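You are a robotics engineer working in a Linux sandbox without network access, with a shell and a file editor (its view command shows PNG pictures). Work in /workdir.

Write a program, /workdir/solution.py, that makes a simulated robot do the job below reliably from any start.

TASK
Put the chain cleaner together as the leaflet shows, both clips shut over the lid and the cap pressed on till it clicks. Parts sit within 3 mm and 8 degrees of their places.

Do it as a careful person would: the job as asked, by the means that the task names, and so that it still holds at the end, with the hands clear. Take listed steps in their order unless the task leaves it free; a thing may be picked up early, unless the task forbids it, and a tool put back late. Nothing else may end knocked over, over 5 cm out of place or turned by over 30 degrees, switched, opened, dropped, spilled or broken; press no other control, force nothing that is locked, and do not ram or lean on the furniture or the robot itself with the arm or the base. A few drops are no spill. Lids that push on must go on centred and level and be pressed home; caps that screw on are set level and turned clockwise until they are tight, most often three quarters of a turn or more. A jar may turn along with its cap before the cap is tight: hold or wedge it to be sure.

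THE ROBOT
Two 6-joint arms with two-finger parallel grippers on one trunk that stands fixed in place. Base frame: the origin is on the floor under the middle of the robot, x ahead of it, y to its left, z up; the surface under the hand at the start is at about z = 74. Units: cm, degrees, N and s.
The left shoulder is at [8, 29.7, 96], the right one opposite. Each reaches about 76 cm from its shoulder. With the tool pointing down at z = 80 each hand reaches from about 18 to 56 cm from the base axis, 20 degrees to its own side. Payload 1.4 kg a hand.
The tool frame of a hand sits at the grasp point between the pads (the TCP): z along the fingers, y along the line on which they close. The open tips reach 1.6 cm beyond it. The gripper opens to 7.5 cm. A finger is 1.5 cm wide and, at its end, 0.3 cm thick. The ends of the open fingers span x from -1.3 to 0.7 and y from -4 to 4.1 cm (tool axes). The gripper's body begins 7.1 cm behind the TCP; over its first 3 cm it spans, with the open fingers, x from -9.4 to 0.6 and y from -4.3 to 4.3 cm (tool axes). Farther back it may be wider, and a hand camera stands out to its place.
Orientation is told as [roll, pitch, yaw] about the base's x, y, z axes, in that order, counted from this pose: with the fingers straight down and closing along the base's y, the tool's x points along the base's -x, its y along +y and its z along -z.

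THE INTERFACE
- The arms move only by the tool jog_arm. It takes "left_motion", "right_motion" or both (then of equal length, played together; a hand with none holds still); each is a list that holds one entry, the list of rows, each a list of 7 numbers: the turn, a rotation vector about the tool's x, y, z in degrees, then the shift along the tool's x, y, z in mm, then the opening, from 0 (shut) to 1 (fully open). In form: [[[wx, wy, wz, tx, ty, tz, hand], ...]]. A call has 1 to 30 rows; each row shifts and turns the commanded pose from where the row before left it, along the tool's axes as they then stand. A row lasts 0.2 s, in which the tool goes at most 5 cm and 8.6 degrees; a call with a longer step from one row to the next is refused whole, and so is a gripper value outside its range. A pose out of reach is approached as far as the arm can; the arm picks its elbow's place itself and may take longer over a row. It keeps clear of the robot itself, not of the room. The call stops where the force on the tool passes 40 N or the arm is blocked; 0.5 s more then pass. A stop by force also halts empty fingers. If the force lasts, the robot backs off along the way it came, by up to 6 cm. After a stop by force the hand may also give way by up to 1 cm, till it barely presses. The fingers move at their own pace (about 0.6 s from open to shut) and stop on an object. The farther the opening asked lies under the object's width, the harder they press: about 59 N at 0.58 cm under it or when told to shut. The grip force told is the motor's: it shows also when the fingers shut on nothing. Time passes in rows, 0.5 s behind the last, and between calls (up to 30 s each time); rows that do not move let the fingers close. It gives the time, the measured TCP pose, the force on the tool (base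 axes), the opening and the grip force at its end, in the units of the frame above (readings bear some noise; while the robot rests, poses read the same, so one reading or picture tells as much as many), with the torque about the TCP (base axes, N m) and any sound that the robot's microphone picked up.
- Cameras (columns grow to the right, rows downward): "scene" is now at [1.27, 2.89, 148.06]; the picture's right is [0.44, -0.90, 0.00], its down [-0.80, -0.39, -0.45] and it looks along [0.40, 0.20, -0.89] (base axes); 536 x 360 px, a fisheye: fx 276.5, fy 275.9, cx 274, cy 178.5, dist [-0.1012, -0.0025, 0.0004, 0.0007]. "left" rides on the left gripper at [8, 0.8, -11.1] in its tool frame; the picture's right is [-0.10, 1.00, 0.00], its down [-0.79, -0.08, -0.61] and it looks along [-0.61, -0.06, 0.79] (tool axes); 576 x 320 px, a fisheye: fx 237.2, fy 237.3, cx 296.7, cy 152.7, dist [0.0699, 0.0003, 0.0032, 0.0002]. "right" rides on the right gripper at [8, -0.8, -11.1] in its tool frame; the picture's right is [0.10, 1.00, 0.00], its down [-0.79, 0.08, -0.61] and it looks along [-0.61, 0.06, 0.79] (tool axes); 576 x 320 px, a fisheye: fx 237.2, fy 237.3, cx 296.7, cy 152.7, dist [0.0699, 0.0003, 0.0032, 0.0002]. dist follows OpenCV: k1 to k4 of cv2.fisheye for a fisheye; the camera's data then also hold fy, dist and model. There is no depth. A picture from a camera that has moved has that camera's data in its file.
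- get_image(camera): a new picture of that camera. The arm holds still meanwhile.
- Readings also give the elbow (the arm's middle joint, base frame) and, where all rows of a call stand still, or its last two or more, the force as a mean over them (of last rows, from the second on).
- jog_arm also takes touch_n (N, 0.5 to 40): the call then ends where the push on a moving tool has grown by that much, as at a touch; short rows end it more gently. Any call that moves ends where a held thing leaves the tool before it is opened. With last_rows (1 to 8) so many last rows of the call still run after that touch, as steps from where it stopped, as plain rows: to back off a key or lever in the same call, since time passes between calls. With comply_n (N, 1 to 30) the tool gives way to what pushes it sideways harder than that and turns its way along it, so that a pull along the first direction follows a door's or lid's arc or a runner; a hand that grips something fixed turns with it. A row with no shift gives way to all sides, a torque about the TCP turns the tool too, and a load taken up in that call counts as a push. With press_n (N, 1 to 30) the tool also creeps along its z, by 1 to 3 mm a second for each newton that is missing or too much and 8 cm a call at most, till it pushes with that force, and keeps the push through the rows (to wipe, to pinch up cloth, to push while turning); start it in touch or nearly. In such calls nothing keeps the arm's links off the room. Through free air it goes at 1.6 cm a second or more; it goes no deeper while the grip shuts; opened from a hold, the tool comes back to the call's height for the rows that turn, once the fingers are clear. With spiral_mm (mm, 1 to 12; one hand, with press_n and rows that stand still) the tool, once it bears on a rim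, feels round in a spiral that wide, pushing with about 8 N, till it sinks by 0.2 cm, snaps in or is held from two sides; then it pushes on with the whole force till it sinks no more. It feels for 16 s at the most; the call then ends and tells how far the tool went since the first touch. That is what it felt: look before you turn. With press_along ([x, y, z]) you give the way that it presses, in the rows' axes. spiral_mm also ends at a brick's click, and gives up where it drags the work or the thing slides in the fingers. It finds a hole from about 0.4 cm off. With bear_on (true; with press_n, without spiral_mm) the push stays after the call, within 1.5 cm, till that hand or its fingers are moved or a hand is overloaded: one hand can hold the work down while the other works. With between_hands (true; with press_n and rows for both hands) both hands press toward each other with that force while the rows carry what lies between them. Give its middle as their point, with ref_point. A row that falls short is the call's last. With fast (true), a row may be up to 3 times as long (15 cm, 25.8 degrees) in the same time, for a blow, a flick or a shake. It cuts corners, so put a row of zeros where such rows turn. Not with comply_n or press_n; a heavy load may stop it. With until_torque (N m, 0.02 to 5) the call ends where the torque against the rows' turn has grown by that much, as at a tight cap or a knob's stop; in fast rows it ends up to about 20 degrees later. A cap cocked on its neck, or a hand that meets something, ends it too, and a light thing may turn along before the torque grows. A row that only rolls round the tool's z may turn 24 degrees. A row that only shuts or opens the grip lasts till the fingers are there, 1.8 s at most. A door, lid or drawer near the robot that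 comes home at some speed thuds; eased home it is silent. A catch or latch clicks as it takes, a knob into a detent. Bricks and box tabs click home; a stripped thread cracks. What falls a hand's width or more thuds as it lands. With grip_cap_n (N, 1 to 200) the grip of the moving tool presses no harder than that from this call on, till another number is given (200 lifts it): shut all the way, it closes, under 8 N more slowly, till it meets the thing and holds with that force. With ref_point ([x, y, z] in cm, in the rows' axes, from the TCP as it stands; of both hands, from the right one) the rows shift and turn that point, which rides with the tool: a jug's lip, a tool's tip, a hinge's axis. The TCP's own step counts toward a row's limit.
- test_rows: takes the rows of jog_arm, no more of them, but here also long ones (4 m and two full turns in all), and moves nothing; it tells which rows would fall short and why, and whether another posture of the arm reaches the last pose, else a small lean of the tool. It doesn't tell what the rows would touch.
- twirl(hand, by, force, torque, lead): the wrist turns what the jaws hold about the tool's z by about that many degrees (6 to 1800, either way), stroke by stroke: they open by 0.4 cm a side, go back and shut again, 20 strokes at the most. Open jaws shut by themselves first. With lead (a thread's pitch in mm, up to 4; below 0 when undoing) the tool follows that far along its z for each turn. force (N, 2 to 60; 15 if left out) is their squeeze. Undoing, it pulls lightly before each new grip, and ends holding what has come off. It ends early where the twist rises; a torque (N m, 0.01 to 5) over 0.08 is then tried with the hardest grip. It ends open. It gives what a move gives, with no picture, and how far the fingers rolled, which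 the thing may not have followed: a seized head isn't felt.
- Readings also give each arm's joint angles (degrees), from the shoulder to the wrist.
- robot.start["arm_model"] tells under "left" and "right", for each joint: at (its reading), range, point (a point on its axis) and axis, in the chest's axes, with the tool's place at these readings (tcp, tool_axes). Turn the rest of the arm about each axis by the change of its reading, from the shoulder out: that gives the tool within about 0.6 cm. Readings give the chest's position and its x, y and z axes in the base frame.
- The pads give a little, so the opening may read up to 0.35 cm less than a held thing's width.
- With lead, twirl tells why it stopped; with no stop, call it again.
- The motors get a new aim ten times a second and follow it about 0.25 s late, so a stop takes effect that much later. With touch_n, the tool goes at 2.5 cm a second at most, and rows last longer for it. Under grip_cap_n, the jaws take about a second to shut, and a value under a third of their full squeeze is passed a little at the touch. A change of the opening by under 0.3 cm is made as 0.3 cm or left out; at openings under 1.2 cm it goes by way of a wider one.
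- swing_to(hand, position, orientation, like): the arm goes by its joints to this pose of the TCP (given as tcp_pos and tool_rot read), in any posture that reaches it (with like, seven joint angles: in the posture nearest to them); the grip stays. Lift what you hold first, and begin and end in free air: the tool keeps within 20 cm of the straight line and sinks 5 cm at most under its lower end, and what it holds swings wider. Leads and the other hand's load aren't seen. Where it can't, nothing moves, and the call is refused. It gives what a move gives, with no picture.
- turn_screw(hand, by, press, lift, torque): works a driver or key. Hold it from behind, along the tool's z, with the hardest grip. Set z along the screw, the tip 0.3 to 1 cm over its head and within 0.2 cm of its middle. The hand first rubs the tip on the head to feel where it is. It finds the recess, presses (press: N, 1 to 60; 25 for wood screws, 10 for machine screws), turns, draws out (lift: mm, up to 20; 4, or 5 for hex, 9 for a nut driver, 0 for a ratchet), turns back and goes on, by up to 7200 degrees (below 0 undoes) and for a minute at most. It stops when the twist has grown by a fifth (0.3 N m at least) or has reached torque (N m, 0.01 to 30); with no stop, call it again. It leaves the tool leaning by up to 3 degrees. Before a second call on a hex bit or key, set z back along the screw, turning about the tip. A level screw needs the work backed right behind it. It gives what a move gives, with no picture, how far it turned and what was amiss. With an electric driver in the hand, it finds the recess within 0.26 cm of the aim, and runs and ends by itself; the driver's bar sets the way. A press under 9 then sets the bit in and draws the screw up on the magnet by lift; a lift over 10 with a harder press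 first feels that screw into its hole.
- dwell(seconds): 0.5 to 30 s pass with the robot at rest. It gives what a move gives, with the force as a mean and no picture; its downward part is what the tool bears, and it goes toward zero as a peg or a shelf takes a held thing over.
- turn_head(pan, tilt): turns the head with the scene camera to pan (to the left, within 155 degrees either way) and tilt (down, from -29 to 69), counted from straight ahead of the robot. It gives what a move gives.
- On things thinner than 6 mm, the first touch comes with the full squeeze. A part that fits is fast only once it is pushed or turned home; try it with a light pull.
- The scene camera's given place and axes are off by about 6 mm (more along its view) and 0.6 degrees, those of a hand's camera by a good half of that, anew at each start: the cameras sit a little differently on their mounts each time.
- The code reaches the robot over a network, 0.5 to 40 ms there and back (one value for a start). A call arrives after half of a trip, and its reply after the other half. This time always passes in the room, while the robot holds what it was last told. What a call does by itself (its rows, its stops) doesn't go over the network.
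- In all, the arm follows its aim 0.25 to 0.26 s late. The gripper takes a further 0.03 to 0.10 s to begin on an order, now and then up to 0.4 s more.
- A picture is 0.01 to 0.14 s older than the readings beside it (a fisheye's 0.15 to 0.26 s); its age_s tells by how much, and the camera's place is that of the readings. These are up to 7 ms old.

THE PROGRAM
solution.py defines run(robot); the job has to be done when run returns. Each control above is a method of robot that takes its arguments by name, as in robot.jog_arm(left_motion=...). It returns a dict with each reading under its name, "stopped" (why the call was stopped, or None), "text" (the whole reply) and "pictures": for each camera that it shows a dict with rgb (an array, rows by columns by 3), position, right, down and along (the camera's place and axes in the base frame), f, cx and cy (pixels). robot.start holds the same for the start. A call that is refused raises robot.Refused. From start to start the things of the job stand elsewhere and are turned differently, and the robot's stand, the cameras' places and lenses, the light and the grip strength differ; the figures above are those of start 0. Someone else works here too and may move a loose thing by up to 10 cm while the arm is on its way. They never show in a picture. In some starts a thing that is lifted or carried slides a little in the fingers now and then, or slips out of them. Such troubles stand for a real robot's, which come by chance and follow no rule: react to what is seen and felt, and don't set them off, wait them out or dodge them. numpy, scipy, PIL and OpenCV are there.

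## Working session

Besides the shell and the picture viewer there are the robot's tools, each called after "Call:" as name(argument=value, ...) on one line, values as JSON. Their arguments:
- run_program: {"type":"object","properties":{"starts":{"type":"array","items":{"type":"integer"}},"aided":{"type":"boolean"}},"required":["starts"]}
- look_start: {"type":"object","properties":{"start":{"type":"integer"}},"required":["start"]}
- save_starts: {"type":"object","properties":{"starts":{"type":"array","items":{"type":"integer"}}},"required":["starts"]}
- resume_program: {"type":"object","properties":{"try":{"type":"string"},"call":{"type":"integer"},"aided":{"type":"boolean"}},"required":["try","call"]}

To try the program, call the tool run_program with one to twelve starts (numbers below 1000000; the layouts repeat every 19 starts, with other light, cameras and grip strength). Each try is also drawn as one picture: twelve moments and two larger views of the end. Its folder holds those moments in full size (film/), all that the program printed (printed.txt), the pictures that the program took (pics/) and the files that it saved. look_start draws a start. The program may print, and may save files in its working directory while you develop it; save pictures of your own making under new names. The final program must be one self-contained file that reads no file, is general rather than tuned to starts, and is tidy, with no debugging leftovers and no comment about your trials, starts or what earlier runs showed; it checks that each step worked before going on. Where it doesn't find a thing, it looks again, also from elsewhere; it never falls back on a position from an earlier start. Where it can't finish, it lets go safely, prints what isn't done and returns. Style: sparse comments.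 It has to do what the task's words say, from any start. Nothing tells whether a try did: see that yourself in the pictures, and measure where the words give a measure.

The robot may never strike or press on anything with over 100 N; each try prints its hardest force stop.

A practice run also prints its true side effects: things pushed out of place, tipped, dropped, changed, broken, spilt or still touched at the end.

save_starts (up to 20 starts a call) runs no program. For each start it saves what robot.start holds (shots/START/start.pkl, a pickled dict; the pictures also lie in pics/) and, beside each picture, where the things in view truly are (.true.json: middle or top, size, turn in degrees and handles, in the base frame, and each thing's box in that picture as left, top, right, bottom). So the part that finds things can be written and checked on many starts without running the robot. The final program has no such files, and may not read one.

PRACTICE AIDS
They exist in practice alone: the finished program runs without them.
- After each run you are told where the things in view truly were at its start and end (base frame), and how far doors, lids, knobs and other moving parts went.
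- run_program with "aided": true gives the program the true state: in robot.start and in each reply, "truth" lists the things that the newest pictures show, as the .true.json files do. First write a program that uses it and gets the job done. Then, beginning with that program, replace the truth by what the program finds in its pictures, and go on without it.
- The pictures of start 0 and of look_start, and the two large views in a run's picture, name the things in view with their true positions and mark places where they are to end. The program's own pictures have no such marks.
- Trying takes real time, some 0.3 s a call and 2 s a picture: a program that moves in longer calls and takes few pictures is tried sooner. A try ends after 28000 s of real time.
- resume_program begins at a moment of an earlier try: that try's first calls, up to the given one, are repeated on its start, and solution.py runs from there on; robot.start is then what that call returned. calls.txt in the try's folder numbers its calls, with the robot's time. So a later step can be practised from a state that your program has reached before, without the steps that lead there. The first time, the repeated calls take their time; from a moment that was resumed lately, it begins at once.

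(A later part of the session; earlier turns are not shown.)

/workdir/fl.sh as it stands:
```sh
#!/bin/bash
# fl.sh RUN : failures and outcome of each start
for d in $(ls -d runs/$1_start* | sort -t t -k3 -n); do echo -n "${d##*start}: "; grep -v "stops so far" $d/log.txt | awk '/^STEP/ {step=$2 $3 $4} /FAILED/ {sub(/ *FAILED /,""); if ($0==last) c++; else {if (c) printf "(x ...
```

Call:
run_program(starts=[26,35,37,38,21,22,25,30,31,32,39,40], aided=true)

```text
start 26: the program ran to its end; ended at 1334 s after 763 calls; force stops 0; side effects: none; picture: runs/038_start26/film.png
truly, at the start (base frame, cm): blue cleaner tub middle [45.2, 4.7, 76.4], turned 102.0 degrees; round magnet middle [39.9, 15.4, 75.1], turned -165.0 degrees; yellow sponge middle [41.0, -8.0, 76.7], turned 75.0 degrees; brush wheel middle [26.4, 12.1, 75.6], turned -150.0 degrees; paddle wheel middle [37.5, 42.9, 75.6], turned 81.0 degrees; brush wheel middle [34.9, 20.1, 75.6], turned -96.0 degrees; clear cleaner lid middle [59.2, 10.5, 75.8], turned -21.0 degrees; black handle middle [43.4, 26.1, 75.1], turned 96.0 degrees; orange filler cap middle [67.7, 3.4, 74.6], turned -136.0 degrees; back orange clip middle [40.0, 4.5, 77.6], turned to 80.0 degrees (shut 0.0, open 80.0); scrap tray middle [25.7, 41.0, 75.1], turned -45.0 degrees; front orange clip middle [47.8, 6.1, 77.6], turned to 80.0 degrees (shut 0.0, open 80.0); new seal middle [17.1, 44.7, 74.5], turned -45.0 degrees; worn seal middle [22.8, 50.4, 74.5], turned -45.0 degrees; twenty-one tooth sprocket middle [55.5, -21.7, 77.7], turned -62.0 degrees; leaflet middle [68.3, 32.2, 87.3], turned -37.0 degrees
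truly, at the end (base frame, cm): blue cleaner tub middle [36.4, 24.7, 76.4], turned -13.0 degrees; round magnet middle [41.3, 21.4, 75.5], turned 108.0 degrees; yellow sponge middle [42.6, 24.6, 77.1], turned 168.0 degrees; brush wheel middle [39.4, 25.2, 78.1], turned 167.0 degrees; paddle wheel middle [35.6, 26.1, 78.1], turned -12.0 degrees; brush wheel middle [31.8, 26.9, 78.1], turned -12.0 degrees; clear cleaner lid middle [36.6, 25.8, 80.0], turned -13.0 degrees; black handle middle [31.0, 20.2, 75.3], turned -13.0 degrees; orange filler cap middle [36.6, 25.8, 81.8], turned -91.0 degrees; worn seal middle [22.8, 50.4, 74.5], turned -45.0 degrees; scrap tray middle [25.7, 41.0, 75.1], turned -45.0 degrees; back orange clip middle [38.1, 28.3, 78.7], turned to 0.0 degrees (shut 0.0, open 80.0); leaflet middle [29.7, 72.9, 87.3], turned -45.0 degrees; front orange clip middle [36.9, 23.0, 78.7], turned to 0.1 degrees (shut 0.0, open 80.0)
truly, parts that move: back orange clip turns from 0 (shut) to 80 (open) degrees: 80 at the start, -0 to 81.1 on the way, 0 at the end; front orange clip turns from 0 (shut) to 80 (open) degrees: 80 at the start, -0 to 82 on the way, 0.1 at the end

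start 35: the program ran to its end; ended at 933 s after 563 calls; force stops 0; side effects: none; picture: runs/038_start35/film.png
truly, at the start (base frame, cm): blue cleaner tub middle [42.1, 6.2, 76.4], turned -102.0 degrees; round magnet middle [32.7, 23.8, 75.1], turned -80.0 degrees; yellow sponge middle [57.6, -8.2, 76.7], turned 118.0 degrees; brush wheel middle [45.6, 24.0, 75.6], turned -51.0 degrees; paddle wheel middle [57.8, 25.4, 75.6], turned -37.0 degrees; brush wheel middle [55.8, 4.0, 75.6], turned -48.0 degrees; clear cleaner lid middle [71.1, 8.8, 75.8], turned 129.0 degrees; black handle middle [36.9, 32.6, 75.1], turned 1.0 degrees; orange filler cap middle [50.4, 17.1, 74.6], turned 80.0 degrees; front orange clip middle [39.1, 5.9, 77.6], turned to 80.0 degrees (shut 0.0, open 80.0); back orange clip middle [46.9, 4.3, 77.6], turned to 80.0 degrees (shut 0.0, open 80.0); scrap tray middle [25.7, 41.0, 75.1], turned -45.0 degrees; new seal middle [17.1, 44.7, 74.5], turned -45.0 degrees; worn seal middle [22.8, 50.3, 74.5], turned -45.0 degrees; twenty-one tooth sprocket middle [55.5, -21.7, 77.7], turned -62.0 degrees; leaflet middle [67.6, 38.7, 87.3], turned -37.0 degrees
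truly, at the end (base frame, cm): blue cleaner tub middle [36.2, 10.4, 76.4], turned -35.0 degrees; round magnet middle [39.6, 5.5, 75.5], turned 170.0 degrees; yellow sponge middle [41.9, 7.7, 77.1], turned 145.0 degrees; brush wheel middle [39.2, 9.7, 78.1], turned -35.0 degrees; paddle wheel middle [35.9, 11.9, 78.1], turned -35.0 degrees; brush wheel middle [32.8, 14.1, 78.1], turned -35.0 degrees; clear cleaner lid middle [36.9, 11.3, 80.0], turned 145.0 degrees; black handle middle [29.6, 8.2, 75.3], turned -35.0 degrees; orange filler cap middle [36.9, 11.3, 81.8], turned 58.0 degrees; scrap tray middle [25.7, 41.0, 75.1], turned -45.0 degrees; worn seal middle [22.8, 50.3, 74.5], turned -45.0 degrees; leaflet middle [29.7, 72.9, 87.3], turned -45.0 degrees; back orange clip middle [39.1, 13.0, 78.7], turned to 0.0 degrees (shut 0.0, open 80.0)
truly, parts that move: front orange clip turns from 0 (shut) to 80 (open) degrees: 80 at the start, -0 to 80.7 on the way, 0 at the end; back orange clip turns from 0 (shut) to 80 (open) degrees: 80 at the start, -0 to 80.6 on the way, 0 at the end

start 37: the program ran to its end; ended at 1012 s after 572 calls; force stops 0; side effects: none; picture: runs/038_start37/film.png
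truly, at the start (base frame, cm): blue cleaner tub middle [43.2, 18.4, 76.4], turned -160.0 degrees; round magnet middle [48.6, 4.7, 75.1], turned -113.0 degrees; yellow sponge middle [65.0, 24.3, 76.7], turned 115.0 degrees; brush wheel middle [61.1, 42.9, 75.6], turned 20.0 degrees; paddle wheel middle [59.2, 26.8, 75.6], turned 13.0 degrees; brush wheel middle [36.4, 43.0, 75.6], turned -60.0 degrees; clear cleaner lid middle [60.3, 1.8, 75.8], turned -72.0 degrees; black handle middle [51.0, 31.9, 75.1], turned -64.0 degrees; orange filler cap middle [55.2, 19.7, 74.6], turned -163.0 degrees; twenty-one tooth sprocket middle [28.9, -9.6, 77.7], turned -107.0 degrees; sixteen tooth sprocket middle [40.1, -9.4, 77.7], turned -119.0 degrees; nineteen tooth sprocket middle [28.5, -21.0, 77.7], turned -104.0 degrees; front orange clip middle [41.4, 20.9, 77.6], turned to 80.0 degrees (shut 0.0, open 80.0); fifteen tooth sprocket middle [39.1, -19.4, 77.7], turned -83.0 degrees; sprocket board middle [38.7, -20.0, 76.0], turned -90.0 degrees; back orange clip middle [44.1, 13.4, 77.6], turned to 80.0 degrees (shut 0.0, open 80.0)
truly, at the end (base frame, cm): blue cleaner tub middle [34.6, 18.2, 76.4], turned -21.0 degrees; round magnet middle [39.0, 14.2, 75.5], turned 74.0 degrees; yellow sponge middle [40.8, 17.0, 77.1], turned 159.0 degrees; brush wheel middle [30.4, 21.0, 78.1], turned -21.0 degrees; paddle wheel middle [34.1, 19.6, 78.1], turned -21.0 degrees; brush wheel middle [37.6, 18.2, 78.1], turned -21.0 degrees; clear cleaner lid middle [35.1, 19.2, 80.0], turned -21.0 degrees; black handle middle [28.6, 14.6, 75.3], turned -22.0 degrees; orange filler cap middle [35.1, 19.2, 81.8], turned 100.0 degrees; blue spacer middle [27.3, -40.7, 77.1], turned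 -90.0 degrees; blue spacer middle [33.7, -40.7, 77.1], turned -90.0 degrees; seventeen tooth sprocket middle [28.3, -31.2, 77.7], turned -68.0 degrees; spacer board middle [33.7, -47.0, 75.7], turned -90.0 degrees; blue spacer middle [40.1, -40.7, 77.1], turned -90.0 degrees; fourteen tooth sprocket middle [38.5, -29.6, 77.7], turned -74.0 degrees; nineteen tooth sprocket middle [28.5, -21.0, 77.7], turned -104.0 degrees
truly, parts that move: front orange clip turns from 0 (shut) to 80 (open) degrees: 80 at the start, -0 to 80.9 on the way, 0 at the end; back orange clip turns from 0 (shut) to 80 (open) degrees: 80 at the start, -0 to 80.8 on the way, 0 at the end

start 38: the program ran to its end; ended at 903 s after 524 calls; force stops 0; side effects: none; picture: runs/038_start38/film.png
truly, at the start (base frame, cm): blue cleaner tub middle [35.6, 14.5, 76.4], turned 1.0 degrees; round magnet middle [36.9, -6.6, 75.1], turned 162.0 degrees; yellow sponge middle [43.8, 22.3, 76.7], turned 58.0 degrees; brush wheel middle [55.5, 6.9, 75.6], turned 132.0 degrees; paddle wheel middle [41.3, 5.8, 75.6], turned -117.0 degrees; brush wheel middle [50.1, 13.8, 75.6], turned -174.0 degrees; clear cleaner lid middle [47.4, -9.5, 75.8], turned -118.0 degrees; black handle middle [34.4, 28.0, 75.1], turned 6.0 degrees; orange filler cap middle [35.3, 8.2, 74.6], turned -102.0 degrees; back orange clip middle [36.4, 19.6, 77.6], turned to 80.0 degrees (shut 0.0, open 80.0); front orange clip middle [36.5, 11.6, 77.6], turned to 80.0 degrees (shut 0.0, open 80.0); twenty-one tooth sprocket middle [23.9, -24.6, 77.7], turned -107.0 degrees; sixteen tooth sprocket middle [35.1, -24.4, 77.7], turned -119.0 degrees; scrap tray middle [47.2, 40.8, 75.1], turned -90.0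 degrees; thirteen tooth sprocket middle [44.5, -25.2, 77.7], turned -112.0 degrees; fifteen tooth sprocket middle [34.1, -34.4, 77.7], turned -83.0 degrees
truly, at the end (base frame, cm): blue cleaner tub middle [35.4, 18.3, 76.4], turned -21.0 degrees; round magnet middle [39.8, 14.3, 75.5], turned 23.0 degrees; yellow sponge middle [41.6, 17.2, 77.1], turned -21.0 degrees; brush wheel middle [31.2, 21.1, 78.1], turned 159.0 degrees; paddle wheel middle [34.8, 19.7, 78.1], turned -21.0 degrees; brush wheel middle [38.4, 18.3, 78.1], turned 159.0 degrees; clear cleaner lid middle [35.8, 19.3, 80.0], turned 159.0 degrees; black handle middle [29.5, 14.6, 75.3], turned -21.0 degrees; orange filler cap middle [35.8, 19.3, 81.8], turned -92.0 degrees; seventeen tooth sprocket middle [23.3, -46.2, 77.7], turned -68.0 degrees; nineteen tooth sprocket middle [23.5, -36.0, 77.7], turned -104.0 degrees; blue spacer middle [22.3, -55.7, 77.1], turned -90.0 degrees; fourteen tooth sprocket middle [33.5, -44.6, 77.7], turned -74.0 degrees; blue spacer middle [28.7, -55.7, 77.1], turned -90.0 degrees; fifteen tooth sprocket middle [34.1, -34.4, 77.7], turned -83.0 degrees; blue spacer middle [35.1, -55.7, 77.1], turned -90.0 degrees
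truly, parts that move: back orange clip turns from 0 (shut) to 80 (open) degrees: 80 at the start, -0 to 80.6 on the way, 0 at the end; front orange clip turns from 0 (shut) to 80 (open) degrees: 80 at the start, -0 to 81.2 on the way, 0 at the end

start 21: the program ran to its end; ended at 1119 s after 692 calls; force stops 0; side effects: none; picture: runs/038_start21/film.png
truly, at the start (base frame, cm): blue cleaner tub middle [47.9, 12.6, 76.4], turned -102.0 degrees; round magnet middle [46.9, -7.2, 75.1], turned -11.0 degrees; yellow sponge middle [51.0, -11.8, 76.7], turned 169.0 degrees; brush wheel middle [46.9, 25.2, 75.6], turned -42.0 degrees; paddle wheel middle [64.4, 31.5, 75.6], turned 179.0 degrees; brush wheel middle [58.2, 14.2, 75.6], turned 90.0 degrees; clear cleaner lid middle [57.3, -7.0, 75.8], turned -89.0 degrees; black handle middle [60.3, 5.4, 75.1], turned 98.0 degrees; orange filler cap middle [63.6, 0.5, 74.6], turned -71.0 degrees; seventeen tooth sprocket middle [28.3, -41.2, 77.7], turned -68.0 degrees; blue spacer middle [27.3, -50.7, 77.1], turned -90.0 degrees; blue spacer middle [33.7, -50.7, 77.1], turned -90.0 degrees; fourteen tooth sprocket middle [38.5, -39.6, 77.7], turned -74.0 degrees; nineteen tooth sprocket middle [28.5, -31.0, 77.7], turned -104.0 degrees; front orange clip middle [44.9, 12.4, 77.6], turned to 80.0 degrees (shut 0.0, open 80.0); blue spacer middle [40.1, -50.7, 77.1], turned -90.0 degrees
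truly, at the end (base frame, cm): blue cleaner tub middle [34.0, 19.1, 76.4], turned -18.0 degrees; round magnet middle [38.6, 15.3, 75.5], turned 45.0 degrees; yellow sponge middle [40.2, 18.2, 77.1], turned 163.0 degrees; brush wheel middle [29.6, 21.6, 78.1], turned -17.0 degrees; paddle wheel middle [33.2, 20.4, 78.1], turned 162.0 degrees; brush wheel middle [37.0, 19.3, 78.1], turned -18.0 degrees; clear cleaner lid middle [34.3, 20.1, 80.0], turned -18.0 degrees; black handle middle [28.2, 15.0, 75.3], turned -18.0 degrees; orange filler cap middle [34.3, 20.1, 81.8], turned 11.0 degrees; seventeen tooth sprocket middle [28.3, -41.2, 77.7], turned -68.0 degrees; blue spacer middle [27.3, -50.7, 77.1], turned -90.0 degrees; nineteen tooth sprocket middle [28.5, -31.0, 77.7], turned -104.0 degrees; blue spacer middle [33.7, -50.7, 77.1], turned -90.0 degrees; fourteen tooth sprocket middle [38.5, -39.6, 77.7], turned -74.0 degrees; blue spacer middle [40.1, -50.7, 77.1], turned -90.0 degrees; spacer board middle [33.7, -57.0, 75.7], turned -90.0 degrees
truly, parts that move: front orange clip turns from 0 (shut) to 80 (open) degrees: 80 at the start, -0 to 80.7 on the way, 0 at the end; back orange clip turns from 0 (shut) to 80 (open) degrees: 80 at the start, -0 to 80.7 on the way, 0 at the end

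start 22: the program ran to its end; ended at 1042 s after 578 calls; force stops 0; side effects: none; picture: runs/038_start22/film.png
truly, at the start (base frame, cm): blue cleaner tub middle [37.5, 17.3, 76.4], turned -92.0 degrees; round magnet middle [65.5, -9.4, 75.1], turned 43.0 degrees; yellow sponge middle [56.6, 7.1, 76.7], turned -147.0 degrees; brush wheel middle [53.7, 14.4, 75.6], turned -8.0 degrees; paddle wheel middle [63.5, 23.5, 75.6], turned -155.0 degrees; brush wheel middle [45.9, 9.5, 75.6], turned 25.0 degrees; clear cleaner lid middle [57.0, -5.8, 75.8], turned -109.0 degrees; black handle middle [54.7, 27.0, 75.1], turned -160.0 degrees; orange filler cap middle [28.0, 2.1, 74.6], turned -135.0 degrees; front orange clip middle [34.6, 16.5, 77.6], turned to 80.0 degrees (shut 0.0, open 80.0); twenty-one tooth sprocket middle [28.9, -19.6, 77.7], turned -107.0 degrees; back orange clip middle [42.6, 16.2, 77.6], turned to 80.0 degrees (shut 0.0, open 80.0); sixteen tooth sprocket middle [40.1, -19.4, 77.7], turned -119.0 degrees; nineteen tooth sprocket middle [28.5, -31.0, 77.7], turned -104.0 degrees; thirteen tooth sprocket middle [49.5, -20.2, 77.7], turned -112.0 degrees; fifteen tooth sprocket middle [39.1, -29.4, 77.7], turned -83.0 degrees
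truly, at the end (base frame, cm): blue cleaner tub middle [37.9, 17.9, 76.4], turned -22.0 degrees; round magnet middle [42.2, 13.8, 75.5], turned 46.0 degrees; yellow sponge middle [44.0, 16.7, 77.1], turned 158.0 degrees; brush wheel middle [33.7, 20.8, 78.1], turned -22.0 degrees; paddle wheel middle [37.3, 19.4, 78.1], turned 158.0 degrees; brush wheel middle [40.9, 17.9, 78.1], turned -22.0 degrees; clear cleaner lid middle [38.3, 18.9, 80.0], turned 159.0 degrees; black handle middle [31.9, 14.3, 75.3], turned -22.0 degrees; orange filler cap middle [38.3, 18.9, 81.8], turned -115.0 degrees; seventeen tooth sprocket middle [28.3, -41.2, 77.7], turned -68.0 degrees; blue spacer middle [27.3, -50.7, 77.1], turned -90.0 degrees; nineteen tooth sprocket middle [28.5, -31.0, 77.7], turned -104.0 degrees; blue spacer middle [33.7, -50.7, 77.1], turned -90.0 degrees; fourteen tooth sprocket middle [38.5, -39.6, 77.7], turned -74.0 degrees; blue spacer middle [40.1, -50.7, 77.1], turned -90.0 degrees; spacer board middle [33.7, -57.0, 75.7], turned -90.0 degrees
truly, parts that move: front orange clip turns from 0 (shut) to 80 (open) degrees: 80 at the start, -0 to 80.9 on the way, 0 at the end; back orange clip turns from 0 (shut) to 80 (open) degrees: 80 at the start, -0 to 81 on the way, 0 at the end

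start 25: the program ran to its end; ended at 1095 s after 688 calls; force stops 0; side effects: none; picture: runs/038_start25/film.png
truly, at the start (base frame, cm): blue cleaner tub middle [34.2, 16.2, 76.4], turned 18.0 degrees; round magnet middle [28.5, 5.0, 75.1], turned 82.0 degrees; yellow sponge middle [55.9, 1.6, 76.7], turned 162.0 degrees; brush wheel middle [58.7, 18.0, 75.6], turned -52.0 degrees; paddle wheel middle [45.2, 2.3, 75.6], turned -16.0 degrees; brush wheel middle [36.4, 30.8, 75.6], turned -4.0 degrees; clear cleaner lid middle [53.8, -7.3, 75.8], turned 0.0 degrees; black handle middle [45.6, 23.3, 75.1], turned -3.0 degrees; orange filler cap middle [36.4, 7.6, 74.6], turned -137.0 degrees; front orange clip middle [35.9, 13.7, 77.6], turned to 80.0 degrees (shut 0.0, open 80.0); back orange clip middle [33.5, 21.3, 77.6], turned to 80.0 degrees (shut 0.0, open 80.0); twenty-one tooth sprocket middle [23.9, -24.6, 77.7], turned -107.0 degrees; sixteen tooth sprocket middle [35.1, -24.4, 77.7], turned -119.0 degrees; thirteen tooth sprocket middle [44.5, -25.2, 77.7], turned -112.0 degrees; fifteen tooth sprocket middle [34.1, -34.4, 77.7], turned -83.0 degrees; nineteen tooth sprocket middle [23.5, -36.0, 77.7], turned -104.0 degrees
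truly, at the end (base frame, cm): blue cleaner tub middle [34.9, 18.8, 76.4], turned -19.0 degrees; round magnet middle [39.4, 15.0, 75.5], turned 2.0 degrees; yellow sponge middle [41.0, 17.9, 77.1], turned 161.0 degrees; brush wheel middle [37.9, 19.0, 78.1], turned 161.0 degrees; paddle wheel middle [34.2, 20.2, 78.1], turned -19.0 degrees; brush wheel middle [30.5, 21.5, 78.1], turned -19.0 degrees; clear cleaner lid middle [35.2, 19.9, 80.0], turned -19.0 degrees; black handle middle [29.0, 15.0, 75.3], turned -20.0 degrees; orange filler cap middle [35.2, 19.9, 81.8], turned -128.0 degrees; seventeen tooth sprocket middle [23.3, -46.2, 77.7], turned -68.0 degrees; nineteen tooth sprocket middle [23.5, -36.0, 77.7], turned -104.0 degrees; blue spacer middle [22.3, -55.7, 77.1], turned -90.0 degrees; fourteen tooth sprocket middle [33.5, -44.6, 77.7], turned -74.0 degrees; blue spacer middle [28.7, -55.7, 77.1], turned -90.0 degrees; fifteen tooth sprocket middle [34.1, -34.4, 77.7], turned -83.0 degrees; blue spacer middle [35.1, -55.7, 77.1], turned -90.0 degrees
truly, parts that move: front orange clip turns from 0 (shut) to 80 (open) degrees: 80 at the start, -0 to 80.9 on the way, 0 at the end; back orange clip turns from 0 (shut) to 80 (open) degrees: 80 at the start, -0 to 80.8 on the way, 0 at the end

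start 30: the program ran to its end; ended at 1010 s after 664 calls; force stops 0; side effects: none; picture: runs/038_start30/film.png
truly, at the start (base frame, cm): blue cleaner tub middle [51.0, 8.8, 76.4], turned 80.0 degrees; round magnet middle [41.9, -1.0, 75.1], turned -62.0 degrees; yellow sponge middle [30.5, 14.0, 76.7], turned 75.0 degrees; brush wheel middle [39.6, 28.6, 75.6], turned 177.0 degrees; paddle wheel middle [62.5, 15.6, 75.6], turned 162.0 degrees; brush wheel middle [57.6, -9.8, 75.6], turned -15.0 degrees; clear cleaner lid middle [37.1, -12.0, 75.8], turned 14.0 degrees; black handle middle [47.3, 28.8, 75.1], turned -149.0 degrees; orange filler cap middle [48.3, -13.6, 74.6], turned -113.0 degrees; back orange clip middle [46.1, 10.5, 77.6], turned to 80.0 degrees (shut 0.0, open 80.0); sixteen tooth sprocket middle [35.1, -24.4, 77.7], turned -119.0 degrees; twenty-one tooth sprocket middle [23.9, -24.6, 77.7], turned -107.0 degrees; thirteen tooth sprocket middle [44.5, -25.2, 77.7], turned -112.0 degrees; front orange clip middle [54.0, 9.2, 77.6], turned to 80.0 degrees (shut 0.0, open 80.0); fifteen tooth sprocket middle [34.1, -34.4, 77.7], turned -83.0 degrees; nineteen tooth sprocket middle [23.5, -36.0, 77.7], turned -104.0 degrees
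truly, at the end (base frame, cm): blue cleaner tub middle [41.5, 17.4, 76.4], turned -19.0 degrees; round magnet middle [45.9, 13.6, 75.5], turned 160.0 degrees; yellow sponge middle [47.7, 16.5, 77.1], turned 161.0 degrees; brush wheel middle [37.1, 20.0, 78.1], turned 161.0 degrees; paddle wheel middle [40.8, 18.8, 78.1], turned 161.0 degrees; brush wheel middle [44.4, 17.5, 78.1], turned -19.0 degrees; clear cleaner lid middle [41.8, 18.4, 80.0], turned -19.0 degrees; black handle middle [35.7, 13.5, 75.3], turned -19.0 degrees; orange filler cap middle [41.8, 18.4, 81.8], turned -43.0 degrees; seventeen tooth sprocket middle [23.3, -46.2, 77.7], turned -68.0 degrees; nineteen tooth sprocket middle [23.5, -36.0, 77.7], turned -104.0 degrees; blue spacer middle [22.3, -55.7, 77.1], turned -90.0 degrees; blue spacer middle [28.7, -55.7, 77.1], turned -90.0 degrees; fourteen tooth sprocket middle [33.5, -44.6, 77.7], turned -74.0 degrees; fifteen tooth sprocket middle [34.1, -34.4, 77.7], turned -83.0 degrees; blue spacer middle [35.1, -55.7, 77.1], turned -90.0 degrees
truly, parts that move: back orange clip turns from 0 (shut) to 80 (open) degrees: 80 at the start, -0 to 80.8 on the way, 0 at the end; front orange clip turns from 0 (shut) to 80 (open) degrees: 80 at the start, -0 to 80.8 on the way, 0 at the end

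start 31: the program ran to its end; ended at 1051 s after 600 calls; force stops 0; side effects: none; picture: runs/038_start31/film.png
truly, at the start (base frame, cm): blue cleaner tub middle [47.9, -5.1, 76.4], turned -97.0 degrees; round magnet middle [45.6, -16.3, 75.1], turned 14.0 degrees; yellow sponge middle [56.0, 0.0, 76.7], turned -42.0 degrees; brush wheel middle [29.5, -3.6, 75.6], turned -150.0 degrees; paddle wheel middle [47.9, 15.0, 75.6], turned -22.0 degrees; brush wheel middle [38.2, 2.0, 75.6], turned 122.0 degrees; clear cleaner lid middle [54.2, -27.7, 75.8], turned -99.0 degrees; black handle middle [54.4, 14.8, 75.1], turned 6.0 degrees; orange filler cap middle [44.9, -22.5, 74.6], turned 19.0 degrees; front orange clip middle [45.0, -5.6, 77.6], turned to 80.0 degrees (shut 0.0, open 80.0); sixteen tooth sprocket middle [35.1, -39.4, 77.7], turned -119.0 degrees; twenty-one tooth sprocket middle [23.9, -39.6, 77.7], turned -107.0 degrees; thirteen tooth sprocket middle [44.5, -40.2, 77.7], turned -112.0 degrees; back orange clip middle [52.9, -6.5, 77.6], turned to 80.0 degrees (shut 0.0, open 80.0); new seal middle [43.7, 34.5, 74.5], turned -90.0 degrees; fifteen tooth sprocket middle [34.1, -49.4, 77.7], turned -83.0 degrees
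truly, at the end (base frame, cm): blue cleaner tub middle [35.6, 16.0, 76.4], turned -23.0 degrees; round magnet middle [39.8, 11.9, 75.5], turned -70.0 degrees; yellow sponge middle [41.8, 14.7, 77.1], turned -23.0 degrees; brush wheel middle [38.7, 15.9, 78.1], turned 157.0 degrees; paddle wheel middle [35.0, 17.5, 78.1], turned -23.0 degrees; brush wheel middle [31.5, 19.0, 78.1], turned 157.0 degrees; clear cleaner lid middle [36.1, 17.0, 80.0], turned -23.0 degrees; black handle middle [29.5, 12.5, 75.3], turned -23.0 degrees; orange filler cap middle [36.1, 17.0, 81.8], turned 57.0 degrees; twenty-one tooth sprocket middle [23.9, -39.6, 77.7], turned -107.0 degrees; nineteen tooth sprocket middle [23.5, -51.0, 77.7], turned -104.0 degrees; fifteen tooth sprocket middle [34.1, -49.4, 77.7], turned -83.0 degrees; sixteen tooth sprocket middle [35.1, -39.4, 77.7], turned -119.0 degrees; seventeen tooth sprocket middle [23.3, -61.2, 77.7], turned -68.0 degrees; sprocket board middle [33.7, -50.0, 76.0], turned -90.0 degrees; fourteen tooth sprocket middle [33.5, -59.6, 77.7], turned -74.0 degrees
truly, parts that move: front orange clip turns from 0 (shut) to 80 (open) degrees: 80 at the start, -0 to 80.9 on the way, 0 at the end; back orange clip turns from 0 (shut) to 80 (open) degrees: 80 at the start, -0 to 80.7 on the way, 0 at the end

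start 32: the program ran to its end; ended at 1036 s after 577 calls; force stops 0; side effects: none; picture: runs/038_start32/film.png
truly, at the start (base frame, cm): blue cleaner tub middle [44.1, 18.9, 76.4], turned 97.0 degrees; round magnet middle [62.0, 5.6, 75.1], turned -118.0 degrees; yellow sponge middle [46.1, -9.6, 76.7], turned 161.0 degrees; brush wheel middle [62.5, 38.3, 75.6], turned 162.0 degrees; paddle wheel middle [62.2, 21.3, 75.6], turned 86.0 degrees; brush wheel middle [45.8, -0.6, 75.6], turned -149.0 degrees; clear cleaner lid middle [55.1, -2.8, 75.8], turned 97.0 degrees; black handle middle [52.7, 28.0, 75.1], turned -4.0 degrees; orange filler cap middle [39.7, -1.0, 74.6], turned -141.0 degrees; back orange clip middle [38.9, 19.1, 77.6], turned to 80.0 degrees (shut 0.0, open 80.0); front orange clip middle [46.8, 20.1, 77.6], turned to 80.0 degrees (shut 0.0, open 80.0); twenty-one tooth sprocket middle [28.9, -19.6, 77.7], turned -107.0 degrees; sixteen tooth sprocket middle [40.1, -19.4, 77.7], turned -119.0 degrees; nineteen tooth sprocket middle [28.5, -31.0, 77.7], turned -104.0 degrees; fifteen tooth sprocket middle [39.1, -29.4, 77.7], turned -83.0 degrees; thirteen tooth sprocket middle [49.5, -20.2, 77.7], turned -112.0 degrees
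truly, at the end (base frame, cm): blue cleaner tub middle [36.4, 18.0, 76.4], turned -21.0 degrees; round magnet middle [40.8, 14.1, 75.5], turned 143.0 degrees; yellow sponge middle [42.6, 16.9, 77.1], turned 159.0 degrees; brush wheel middle [39.4, 18.1, 78.1], turned 159.0 degrees; paddle wheel middle [35.7, 19.4, 78.1], turned -20.0 degrees; brush wheel middle [32.1, 20.8, 78.1], turned 160.0 degrees; clear cleaner lid middle [36.8, 19.0, 80.0], turned 160.0 degrees; black handle middle [30.5, 14.3, 75.3], turned -21.0 degrees; orange filler cap middle [36.8, 19.0, 81.8], turned -131.0 degrees; seventeen tooth sprocket middle [28.3, -41.2, 77.7], turned -68.0 degrees; blue spacer middle [27.3, -50.7, 77.1], turned -90.0 degrees; blue spacer middle [33.7, -50.7, 77.1], turned -90.0 degrees; nineteen tooth sprocket middle [28.5, -31.0, 77.7], turned -104.0 degrees; fourteen tooth sprocket middle [38.5, -39.6, 77.7], turned -74.0 degrees; blue spacer middle [40.1, -50.7, 77.1], turned -90.0 degrees; spacer board middle [33.7, -57.0, 75.7], turned -90.0 degrees
truly, parts that move: back orange clip turns from 0 (shut) to 80 (open) degrees: 80 at the start, -0 to 81 on the way, 0 at the end; front orange clip turns from 0 (shut) to 80 (open) degrees: 80 at the start, -0 to 81.1 on the way, 0 at the end

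start 39: the program ran to its end; ended at 526 s after 290 calls; force stops 0; side effects: none; picture: runs/038_start39/film.png
truly, at the start (base frame, cm): blue cleaner tub middle [41.3, 4.5, 76.4], turned -72.0 degrees; round magnet middle [47.4, 11.3, 75.1], turned -45.0 degrees; yellow sponge middle [76.6, 20.2, 76.7], turned 49.0 degrees; brush wheel middle [38.8, 41.4, 75.6], turned 32.0 degrees; paddle wheel middle [47.9, 18.5, 75.6], turned 114.0 degrees; brush wheel middle [40.5, 27.7, 75.6], turned -17.0 degrees; clear cleaner lid middle [60.0, 9.4, 75.8], turned -47.0 degrees; black handle middle [22.6, 27.0, 75.1], turned 180.0 degrees; orange filler cap middle [46.8, -8.4, 74.6], turned -160.0 degrees; front orange clip middle [38.8, 2.8, 77.6], turned to 80.0 degrees (shut 0.0, open 80.0); back orange clip middle [46.4, 5.3, 77.6], turned to 80.0 degrees (shut 0.0, open 80.0); scrap tray middle [25.7, 41.0, 75.1], turned -45.0 degrees; leaflet middle [61.1, 41.4, 87.3], turned -42.0 degrees; new seal middle [17.1, 44.7, 74.5], turned -45.0 degrees; worn seal middle [22.8, 50.4, 74.5], turned -45.0 degrees; twenty-one tooth sprocket middle [55.5, -21.7, 77.7], turned -62.0 degrees
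truly, at the end (base frame, cm): blue cleaner tub middle [34.7, 18.3, 76.4], turned -20.0 degrees; yellow sponge middle [76.7, 21.0, 76.7], turned 103.0 degrees; brush wheel middle [38.8, 41.4, 75.6], turned 32.0 degrees; paddle wheel middle [47.9, 18.5, 75.6], turned 114.0 degrees; brush wheel middle [40.5, 27.7, 75.6], turned -17.0 degrees; clear cleaner lid middle [60.0, 9.4, 75.8], turned -47.0 degrees; black handle middle [22.6, 27.0, 75.1], turned 180.0 degrees; orange filler cap middle [46.8, -8.4, 74.6], turned -160.0 degrees; scrap tray middle [25.7, 41.0, 75.1], turned -45.0 degrees; worn seal middle [22.8, 50.4, 74.5], turned -45.0 degrees; leaflet middle [29.7, 72.9, 87.3], turned -45.0 degrees; back orange clip middle [37.2, 22.8, 77.6], turned to 80.2 degrees (shut 0.0, open 80.0); front orange clip middle [34.5, 15.3, 77.6], turned to 80.3 degrees (shut 0.0, open 80.0)
truly, parts that move: front orange clip turns from 0 (shut) to 80 (open) degrees: 80 at the start, 80 to 80.3 on the way, 80.3 at the end; back orange clip turns from 0 (shut) to 80 (open) degrees: 80 at the start, 80 to 80.2 on the way, 80.2 at the end

start 40: the program ran to its end; ended at 1082 s after 655 calls; force stops 0; side effects: none; picture: runs/038_start40/film.png
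truly, at the start (base frame, cm): blue cleaner tub middle [47.9, 12.6, 76.4], turned -102.0 degrees; round magnet middle [46.9, -7.2, 75.1], turned -11.0 degrees; yellow sponge middle [51.0, -11.8, 76.7], turned 169.0 degrees; brush wheel middle [46.9, 25.2, 75.6], turned -42.0 degrees; paddle wheel middle [64.5, 31.4, 75.6], turned 179.0 degrees; brush wheel middle [58.2, 14.2, 75.6], turned 90.0 degrees; clear cleaner lid middle [57.3, -7.0, 75.8], turned -89.0 degrees; black handle middle [60.3, 5.3, 75.1], turned 98.0 degrees; orange filler cap middle [63.6, 0.4, 74.6], turned -71.0 degrees; twenty-one tooth sprocket middle [28.9, -19.6, 77.7], turned -107.0 degrees; sixteen tooth sprocket middle [40.1, -19.4, 77.7], turned -119.0 degrees; fifteen tooth sprocket middle [39.1, -29.4, 77.7], turned -83.0 degrees; nineteen tooth sprocket middle [28.5, -31.0, 77.7], turned -104.0 degrees; thirteen tooth sprocket middle [49.5, -20.2, 77.7], turned -112.0 degrees; front orange clip middle [44.9, 12.4, 77.6], turned to 80.0 degrees (shut 0.0, open 80.0); sprocket board middle [38.7, -30.0, 76.0], turned -90.0 degrees
truly, at the end (base frame, cm): blue cleaner tub middle [37.8, 16.6, 76.4], turned -22.0 degrees; round magnet middle [42.1, 12.5, 75.5], turned -155.0 degrees; yellow sponge middle [43.9, 15.3, 77.1], turned -23.0 degrees; brush wheel middle [33.6, 19.5, 78.1], turned -22.0 degrees; paddle wheel middle [37.2, 18.0, 78.1], turned 158.0 degrees; brush wheel middle [40.9, 16.5, 78.1], turned -22.0 degrees; clear cleaner lid middle [38.2, 17.6, 80.0], turned -23.0 degrees; black handle middle [31.8, 13.0, 75.3], turned -23.0 degrees; orange filler cap middle [63.6, 0.4, 74.6], turned -71.0 degrees; seventeen tooth sprocket middle [28.3, -41.2, 77.7], turned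 -68.0 degrees; blue spacer middle [27.3, -50.7, 77.1], turned -90.0 degrees; nineteen tooth sprocket middle [28.5, -31.0, 77.7], turned -104.0 degrees; blue spacer middle [33.7, -50.7, 77.1], turned -90.0 degrees; fourteen tooth sprocket middle [38.5, -39.6, 77.7], turned -74.0 degrees; blue spacer middle [40.1, -50.7, 77.1], turned -90.0 degrees; spacer board middle [33.7, -57.0, 75.7], turned -90.0 degrees
truly, parts that move: front orange clip turns from 0 (shut) to 80 (open) degrees: 80 at the start, 80 to 81.1 on the way, 81.1 at the end; back orange clip turns from 0 (shut) to 80 (open) degrees: 80 at the start, 80 to 81.3 on the way, 81.3 at the end
```

```bash
cd /workdir && ./fl.sh 038 | cut -c1-420; grep -v "stops so far" runs/038_start39/log.txt | awk '/STEP fit \(.sponge/ {c++} c>=1' | grep -v "identify\|checkpoint" | cut -c1-150 | head -40;  grep -v "stops so far" runs/038_start40/log.txt | awk '/STEP fit \(.lid/ {c++} c>=1' | grep -v "identify\|checkpoint" | cut -c1-190 | tail -n +20 | head -90
```

```text
21:  | ALL DONE | cpu 175 wall 1316 calls 660
22: ; magnet has moved | ALL DONE | cpu 150 wall 1276 calls 578
25: ; brush 2 jams; brush 2 has moved | ALL DONE | cpu 164 wall 1324 calls 680
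26: ; left arm stopped: stopped in row 2 (left hand): held thing left tool; commanded pose is now measured one; cap is not in fingers | ALL DONE | cpu 209 wall 1550 calls 763
30: ; lid does not sit right | ALL DONE | cpu 148 wall 1211 calls 664
31:  | ALL DONE | cpu 150 wall 1256 calls 600
32:  | ALL DONE | cpu 159 wall 1280 calls 577
35: ; lid does not sit right | ALL DONE | cpu 144 wall 1166 calls 563
37:  | ALL DONE | cpu 152 wall 1229 calls 564
38:  | ALL DONE | cpu 131 wall 1107 calls 524
39: ; tub has moved; sponge is not in fingers(x2) ; sponge is not where it was; sponge is out of reach(x6) | NOT DONE ['sponge', 'brush 1', 'paddle', 'brush 2', 'handle' | cpu 105 wall 614 calls 290
40: ; brush 1 jams; left hand cannot reach there(x9) | NOT DONE ['back clip', 'front clip', 'cap'] left hand ca | cpu 174 wall 1327 calls 655
STEP fit ('sponge',) 0
  move sponge left 9.7 [31.5 -4. ] -60
      route left -0.4 32 37.9
      [214] l sponge 0.91 err [5.  4.9 0. ] 1.3
      [216] l sponge 0.88 err [4.7 4.6 0. ] 1.9
      [221] l sponge 0.74 err [4.7 5.  0. ] 2.0
    took sponge width 1.3 7.5
  FAILED the sponge is not in the fingers
STEP fit ('sponge',) 1
  move sponge left 9.5 [31.5 -4. ] -60
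      [234] l sponge 0.49 err [ 2. 11.  0.] -50.3
      [236] l sponge 0.29 err [-1.9 11.   0. ] -50.2
      [241] l sponge 0.29 err [-3.5 11.1  0. ] -51.4
    took sponge width 1.22 10.8
  FAILED the sponge is not in the fingers
STEP fit ('sponge',) 2
  move sponge left 9.8 [31.5 -4. ] -60
      [254] l sponge 0.15 err [-1.5  6.1  0. ] -52.4
    LOST sponge
  FAILED the sponge is not where it was
STEP fit ('sponge',) 3
      [259] l lid 0.46 err [4.  2.6 0.5] 0.1
    LOST sponge
  FAILED the sponge is out of reach
STEP fit ('sponge',) 4
      [264] l lid 0.74 err [4.1 2.7 0.5] 0.1
    LOST sponge
  FAILED the sponge is out of reach
STEP fit ('sponge',) 5
      [268] l
    LOST sponge
  FAILED the sponge is out of reach
STEP fit ('sponge',) 6
      [272] l lid 0.95 err [4.  2.7 0.5] 0.1
    LOST sponge
  FAILED the sponge is out of reach
STEP fit ('sponge',) 7
      [277] l lid 0.48 cap 0.91 err [4.1 2.5 0.5] 0.1
    LOST sponge
  FAILED the sponge is out of reach
      [560] l lid 0.79 tub 0.75 rel.err [ 1.5 -0.9 -0.6] -0.2 true [34.  1. 46.] y0 t0
      view (np.float64(5.394603012032135), array([ 46.3,  25.6, 119.2,  -8.4,  84.1,  25.7]), array([ 25. , 425.9,  17. , -33.2,  19.4,  24.1]))
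      MOVED lid 0.71 
      [564] l lid 0.82 tub 0.75 rel.err [ 1.2 -0.9  1. ] -0.3 true [34.  1. 46.] y0 t0
      [565] r lid 0.94 tub 0.87 rel.err [ 1.3 -1.   0.2] -0.3 true [34.  1. 46.] y0 t0
      [567] l lid 0.80 tub 0.69 rel.err [ 1.3 -1.9 -0.1] -1.3 true [34.  1. 20.] y1 t0
      [568] r lid 0.94 tub 0.91 rel.err [ 1.2 -1.9 -0.2] -1.2 true [34.  1. 20.] y1 t0
      [570] r lid 0.86 tub 0.86 rel.err [2.  0.6 0.8] -2.5 true [-11.8  11.3  21. ] y2 t19
    HOVER 0 heel [-6.9  1.5  1.4] rot [-17.9  -5.9   0.5] high 23.1 [-0.4, 1.0, -2.6]
      [572] r lid 0.92 tub 0.84 rel.err [ 1.7 -0.   0. ] -2.3 true [-10.5  10.7  20. ] y2 t19
    HOVER 0 heel [-5.6  1.9 -3.9] rot [-18.   -5.8   0.5] high 17.7 [1.3, 0.6, -0.7]
      [575] r lid 0.92 tub 0.91 rel.err [ 1.4 -0.6  0.8] 0.3 true [0.7 9.6 7. ] y2 t18
    DRAWN 0 heel [ 0.3 -0.2 -2.4] rot [-18.    0.6   2.1] high 4.4 [0.4, 0.5, -0.1]
      [578] r lid 0.93 tub 0.69 rel.err [0.1 0.9 1.4] -0.4 true [ 0.9 -2.1  3. ] y0 t2 TUBTILT 2
    DRAWN 0 heel [ 0.8 -0.  -0.5] rot [ 1.5  0.  -0.4] high -1.1 [-1.6, 1.3, -0.6]
      [579] l lid 0.77 err [11.1 -1.1  0.4] -1.8
      [580] r lid 0.93 tub 0.80 rel.err [0.1 0.9 1.4] -0.4 true [ 0.9 -2.1  3. ] y0 t2 TUBTILT 2
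    LEVEL 0 heel [ 0.8 -0.1 -0.7] rot [ 1.5 -0.1 -0.4] high -1.0 [-1.6, 1.3, -0.6]
      [582] l lid 0.74 tub 0.01 rel.err [26.5  0.4  8.6] -1.2 true [ 3.5 -1.  10. ] y1 t1 TUBTILT 7
      [583] r lid 0.88 tub 0.29 rel.err [ 3.1 -1.6  6. ] -0.0 true [ 3.5 -1.  10. ] y1 t1 TUBTILT 7
      [585] l lid 0.75 tub 0.11 rel.err [29.7 -1.1  7.4] -1.0 true [ 2.9  0.  12. ] y1 t0 TUBTILT 8
      [586] r lid 0.89 tub 0.01 rel.err [27.9 -1.3  6.5] -1.0 true [ 2.9  0.  12. ] y1 t0 TUBTILT 8
      MOVED tub 0.01 
      [588] r lid 0.91 tub 0.87 rel.err [ 1.3  1.7 -0.2] -1.8 true [-31.1   9.9  26. ] y2 t19
    HOVER 0 heel [-7.3  2.5  1.5] rot [-17.9  -6.1   0.3] high 23.9 [-2.2, 0.9, -1.2]
      [590] r lid 0.95 tub 0.83 rel.err [1.4 0.7 0.5] -1.6 true [-10.8  10.5  20. ] y1 t19
    HOVER 0 heel [-5.8  2.8 -3.7] rot [-17.9  -6.2   0.4] high 18.8 [-0.4, -0.3, -1.4]
      [593] r lid 0.92 tub 0.90 rel.err [0.4 0.5 0.1] 0.1 true [ 1.4 11.3  8. ] y2 t17
    DRAWN 0 heel [ 0.3  2.9 -2.3] rot [-17.7   0.4   1.9] high 4.4 [-2.3, -0.4, -0.1]
      MOVED tub 0.49 
      [596] r lid 0.89 tub 0.80 rel.err [ 2.1 -0.5  0.4] 0.7 true [-0.6 -1.5  3. ] y0 t1 TUBTILT 3
    DRAWN 0 heel [ 0.5 -2.5 -1.2] rot [1.2 0.4 0.8] high -1.6 [1.6, 1.1, -0.3]
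      [597] l lid 0.76 err [ 8.7 -3.7 -0.5] -2.4
      [598] r lid 0.90 tub 0.79 rel.err [ 2.  -0.3  0.3] 0.7 true [-0.6 -1.5  3. ] y0 t1 TUBTILT 3
    LEVEL 0 heel [ 0.4 -2.3 -1.3] rot [1.1 0.4 0.7] high -1.7 [1.6, 1.1, -0.3]
    DOWN 0 0.38 6.17 [1.6, 1.1, -0.3]
      [600] l lid 0.77 err [ 9.4 -2.3 -0.9] -1.7
      [601] r lid 0.84 tub 0.87 rel.err [ 1.2  2.8 -0.9] 0.7 true [-0.  -0.2  1. ] y-1 t1
    DOWN 1 0.01 5.83 [-0.7, 0.2, 1.4]
      [604] l lid 0.72 tub 0.30 rel.err [ 0.8 -0.1 -0.6] 0.4 true [-0.  -0.2  1. ] y-1 t1
      MOVED tub 0.51 
      [605] r lid 0.82 tub 0.88 rel.err [ 0.9 -0.1 -0.1] 0.4 true [-0.  -0.2  1. ] y-1 t1
    SEATED lid [0.2 0.2 0.9] 1.4
      [611] l lid 0.67 tub 0.31 rel.err [ 0.8 -0.2 -0.1] 0.6 true [-0.  -0.2  1. ] y-1 t1
      [612] r lid 0.84 tub 0.86 rel.err [ 0.8 -0.2 -0. ] 0.6 true [-0.  -0.2  1. ] y-1 t1
    PRESS 20 [-0.5, -0.2, 25.8] [ 1.9  1.3 -3. ] 
      [625] l lid 0.78 tub 0.30 rel.err [0.7 0.3 2.4] 0.2 true [-0.  -0.2 -1. ] y-1 t0
      [626] r lid 0.80 tub 0.85 rel.err [0.9 0.1 0.3] 0.6 true [-0.  -0.2 -1. ] y-1 t0
    SEATED lid [ 0.2 -0.3 -0.8] 1.0
STEP shut_clip (1,) 0
  FAILED the left hand cannot reach there
STEP shut_clip (1,) 1
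  FAILED the left hand cannot reach there
STEP shut_clip (1,) 2
  FAILED the left hand cannot reach there
STEP shut_clip (1,) 3
  FAILED the left hand cannot reach there
STEP shut_clip (1,) 4
  FAILED the left hand cannot reach there
STEP shut_clip (1,) 5
  FAILED the left hand cannot reach there
STEP shut_clip (1,) 6
  FAILED the left hand cannot reach there
STEP shut_clip (1,) 7
  FAILED the left hand cannot reach there
STEP shut_clip (1,) 8
  FAILED the left hand cannot reach there
STEP withdraw () 0
      route left -50 17 46.2
NOT DONE ['back clip', 'front clip', 'cap'] the left hand cannot reach there
cpu 174 wall 1327 calls 655
```

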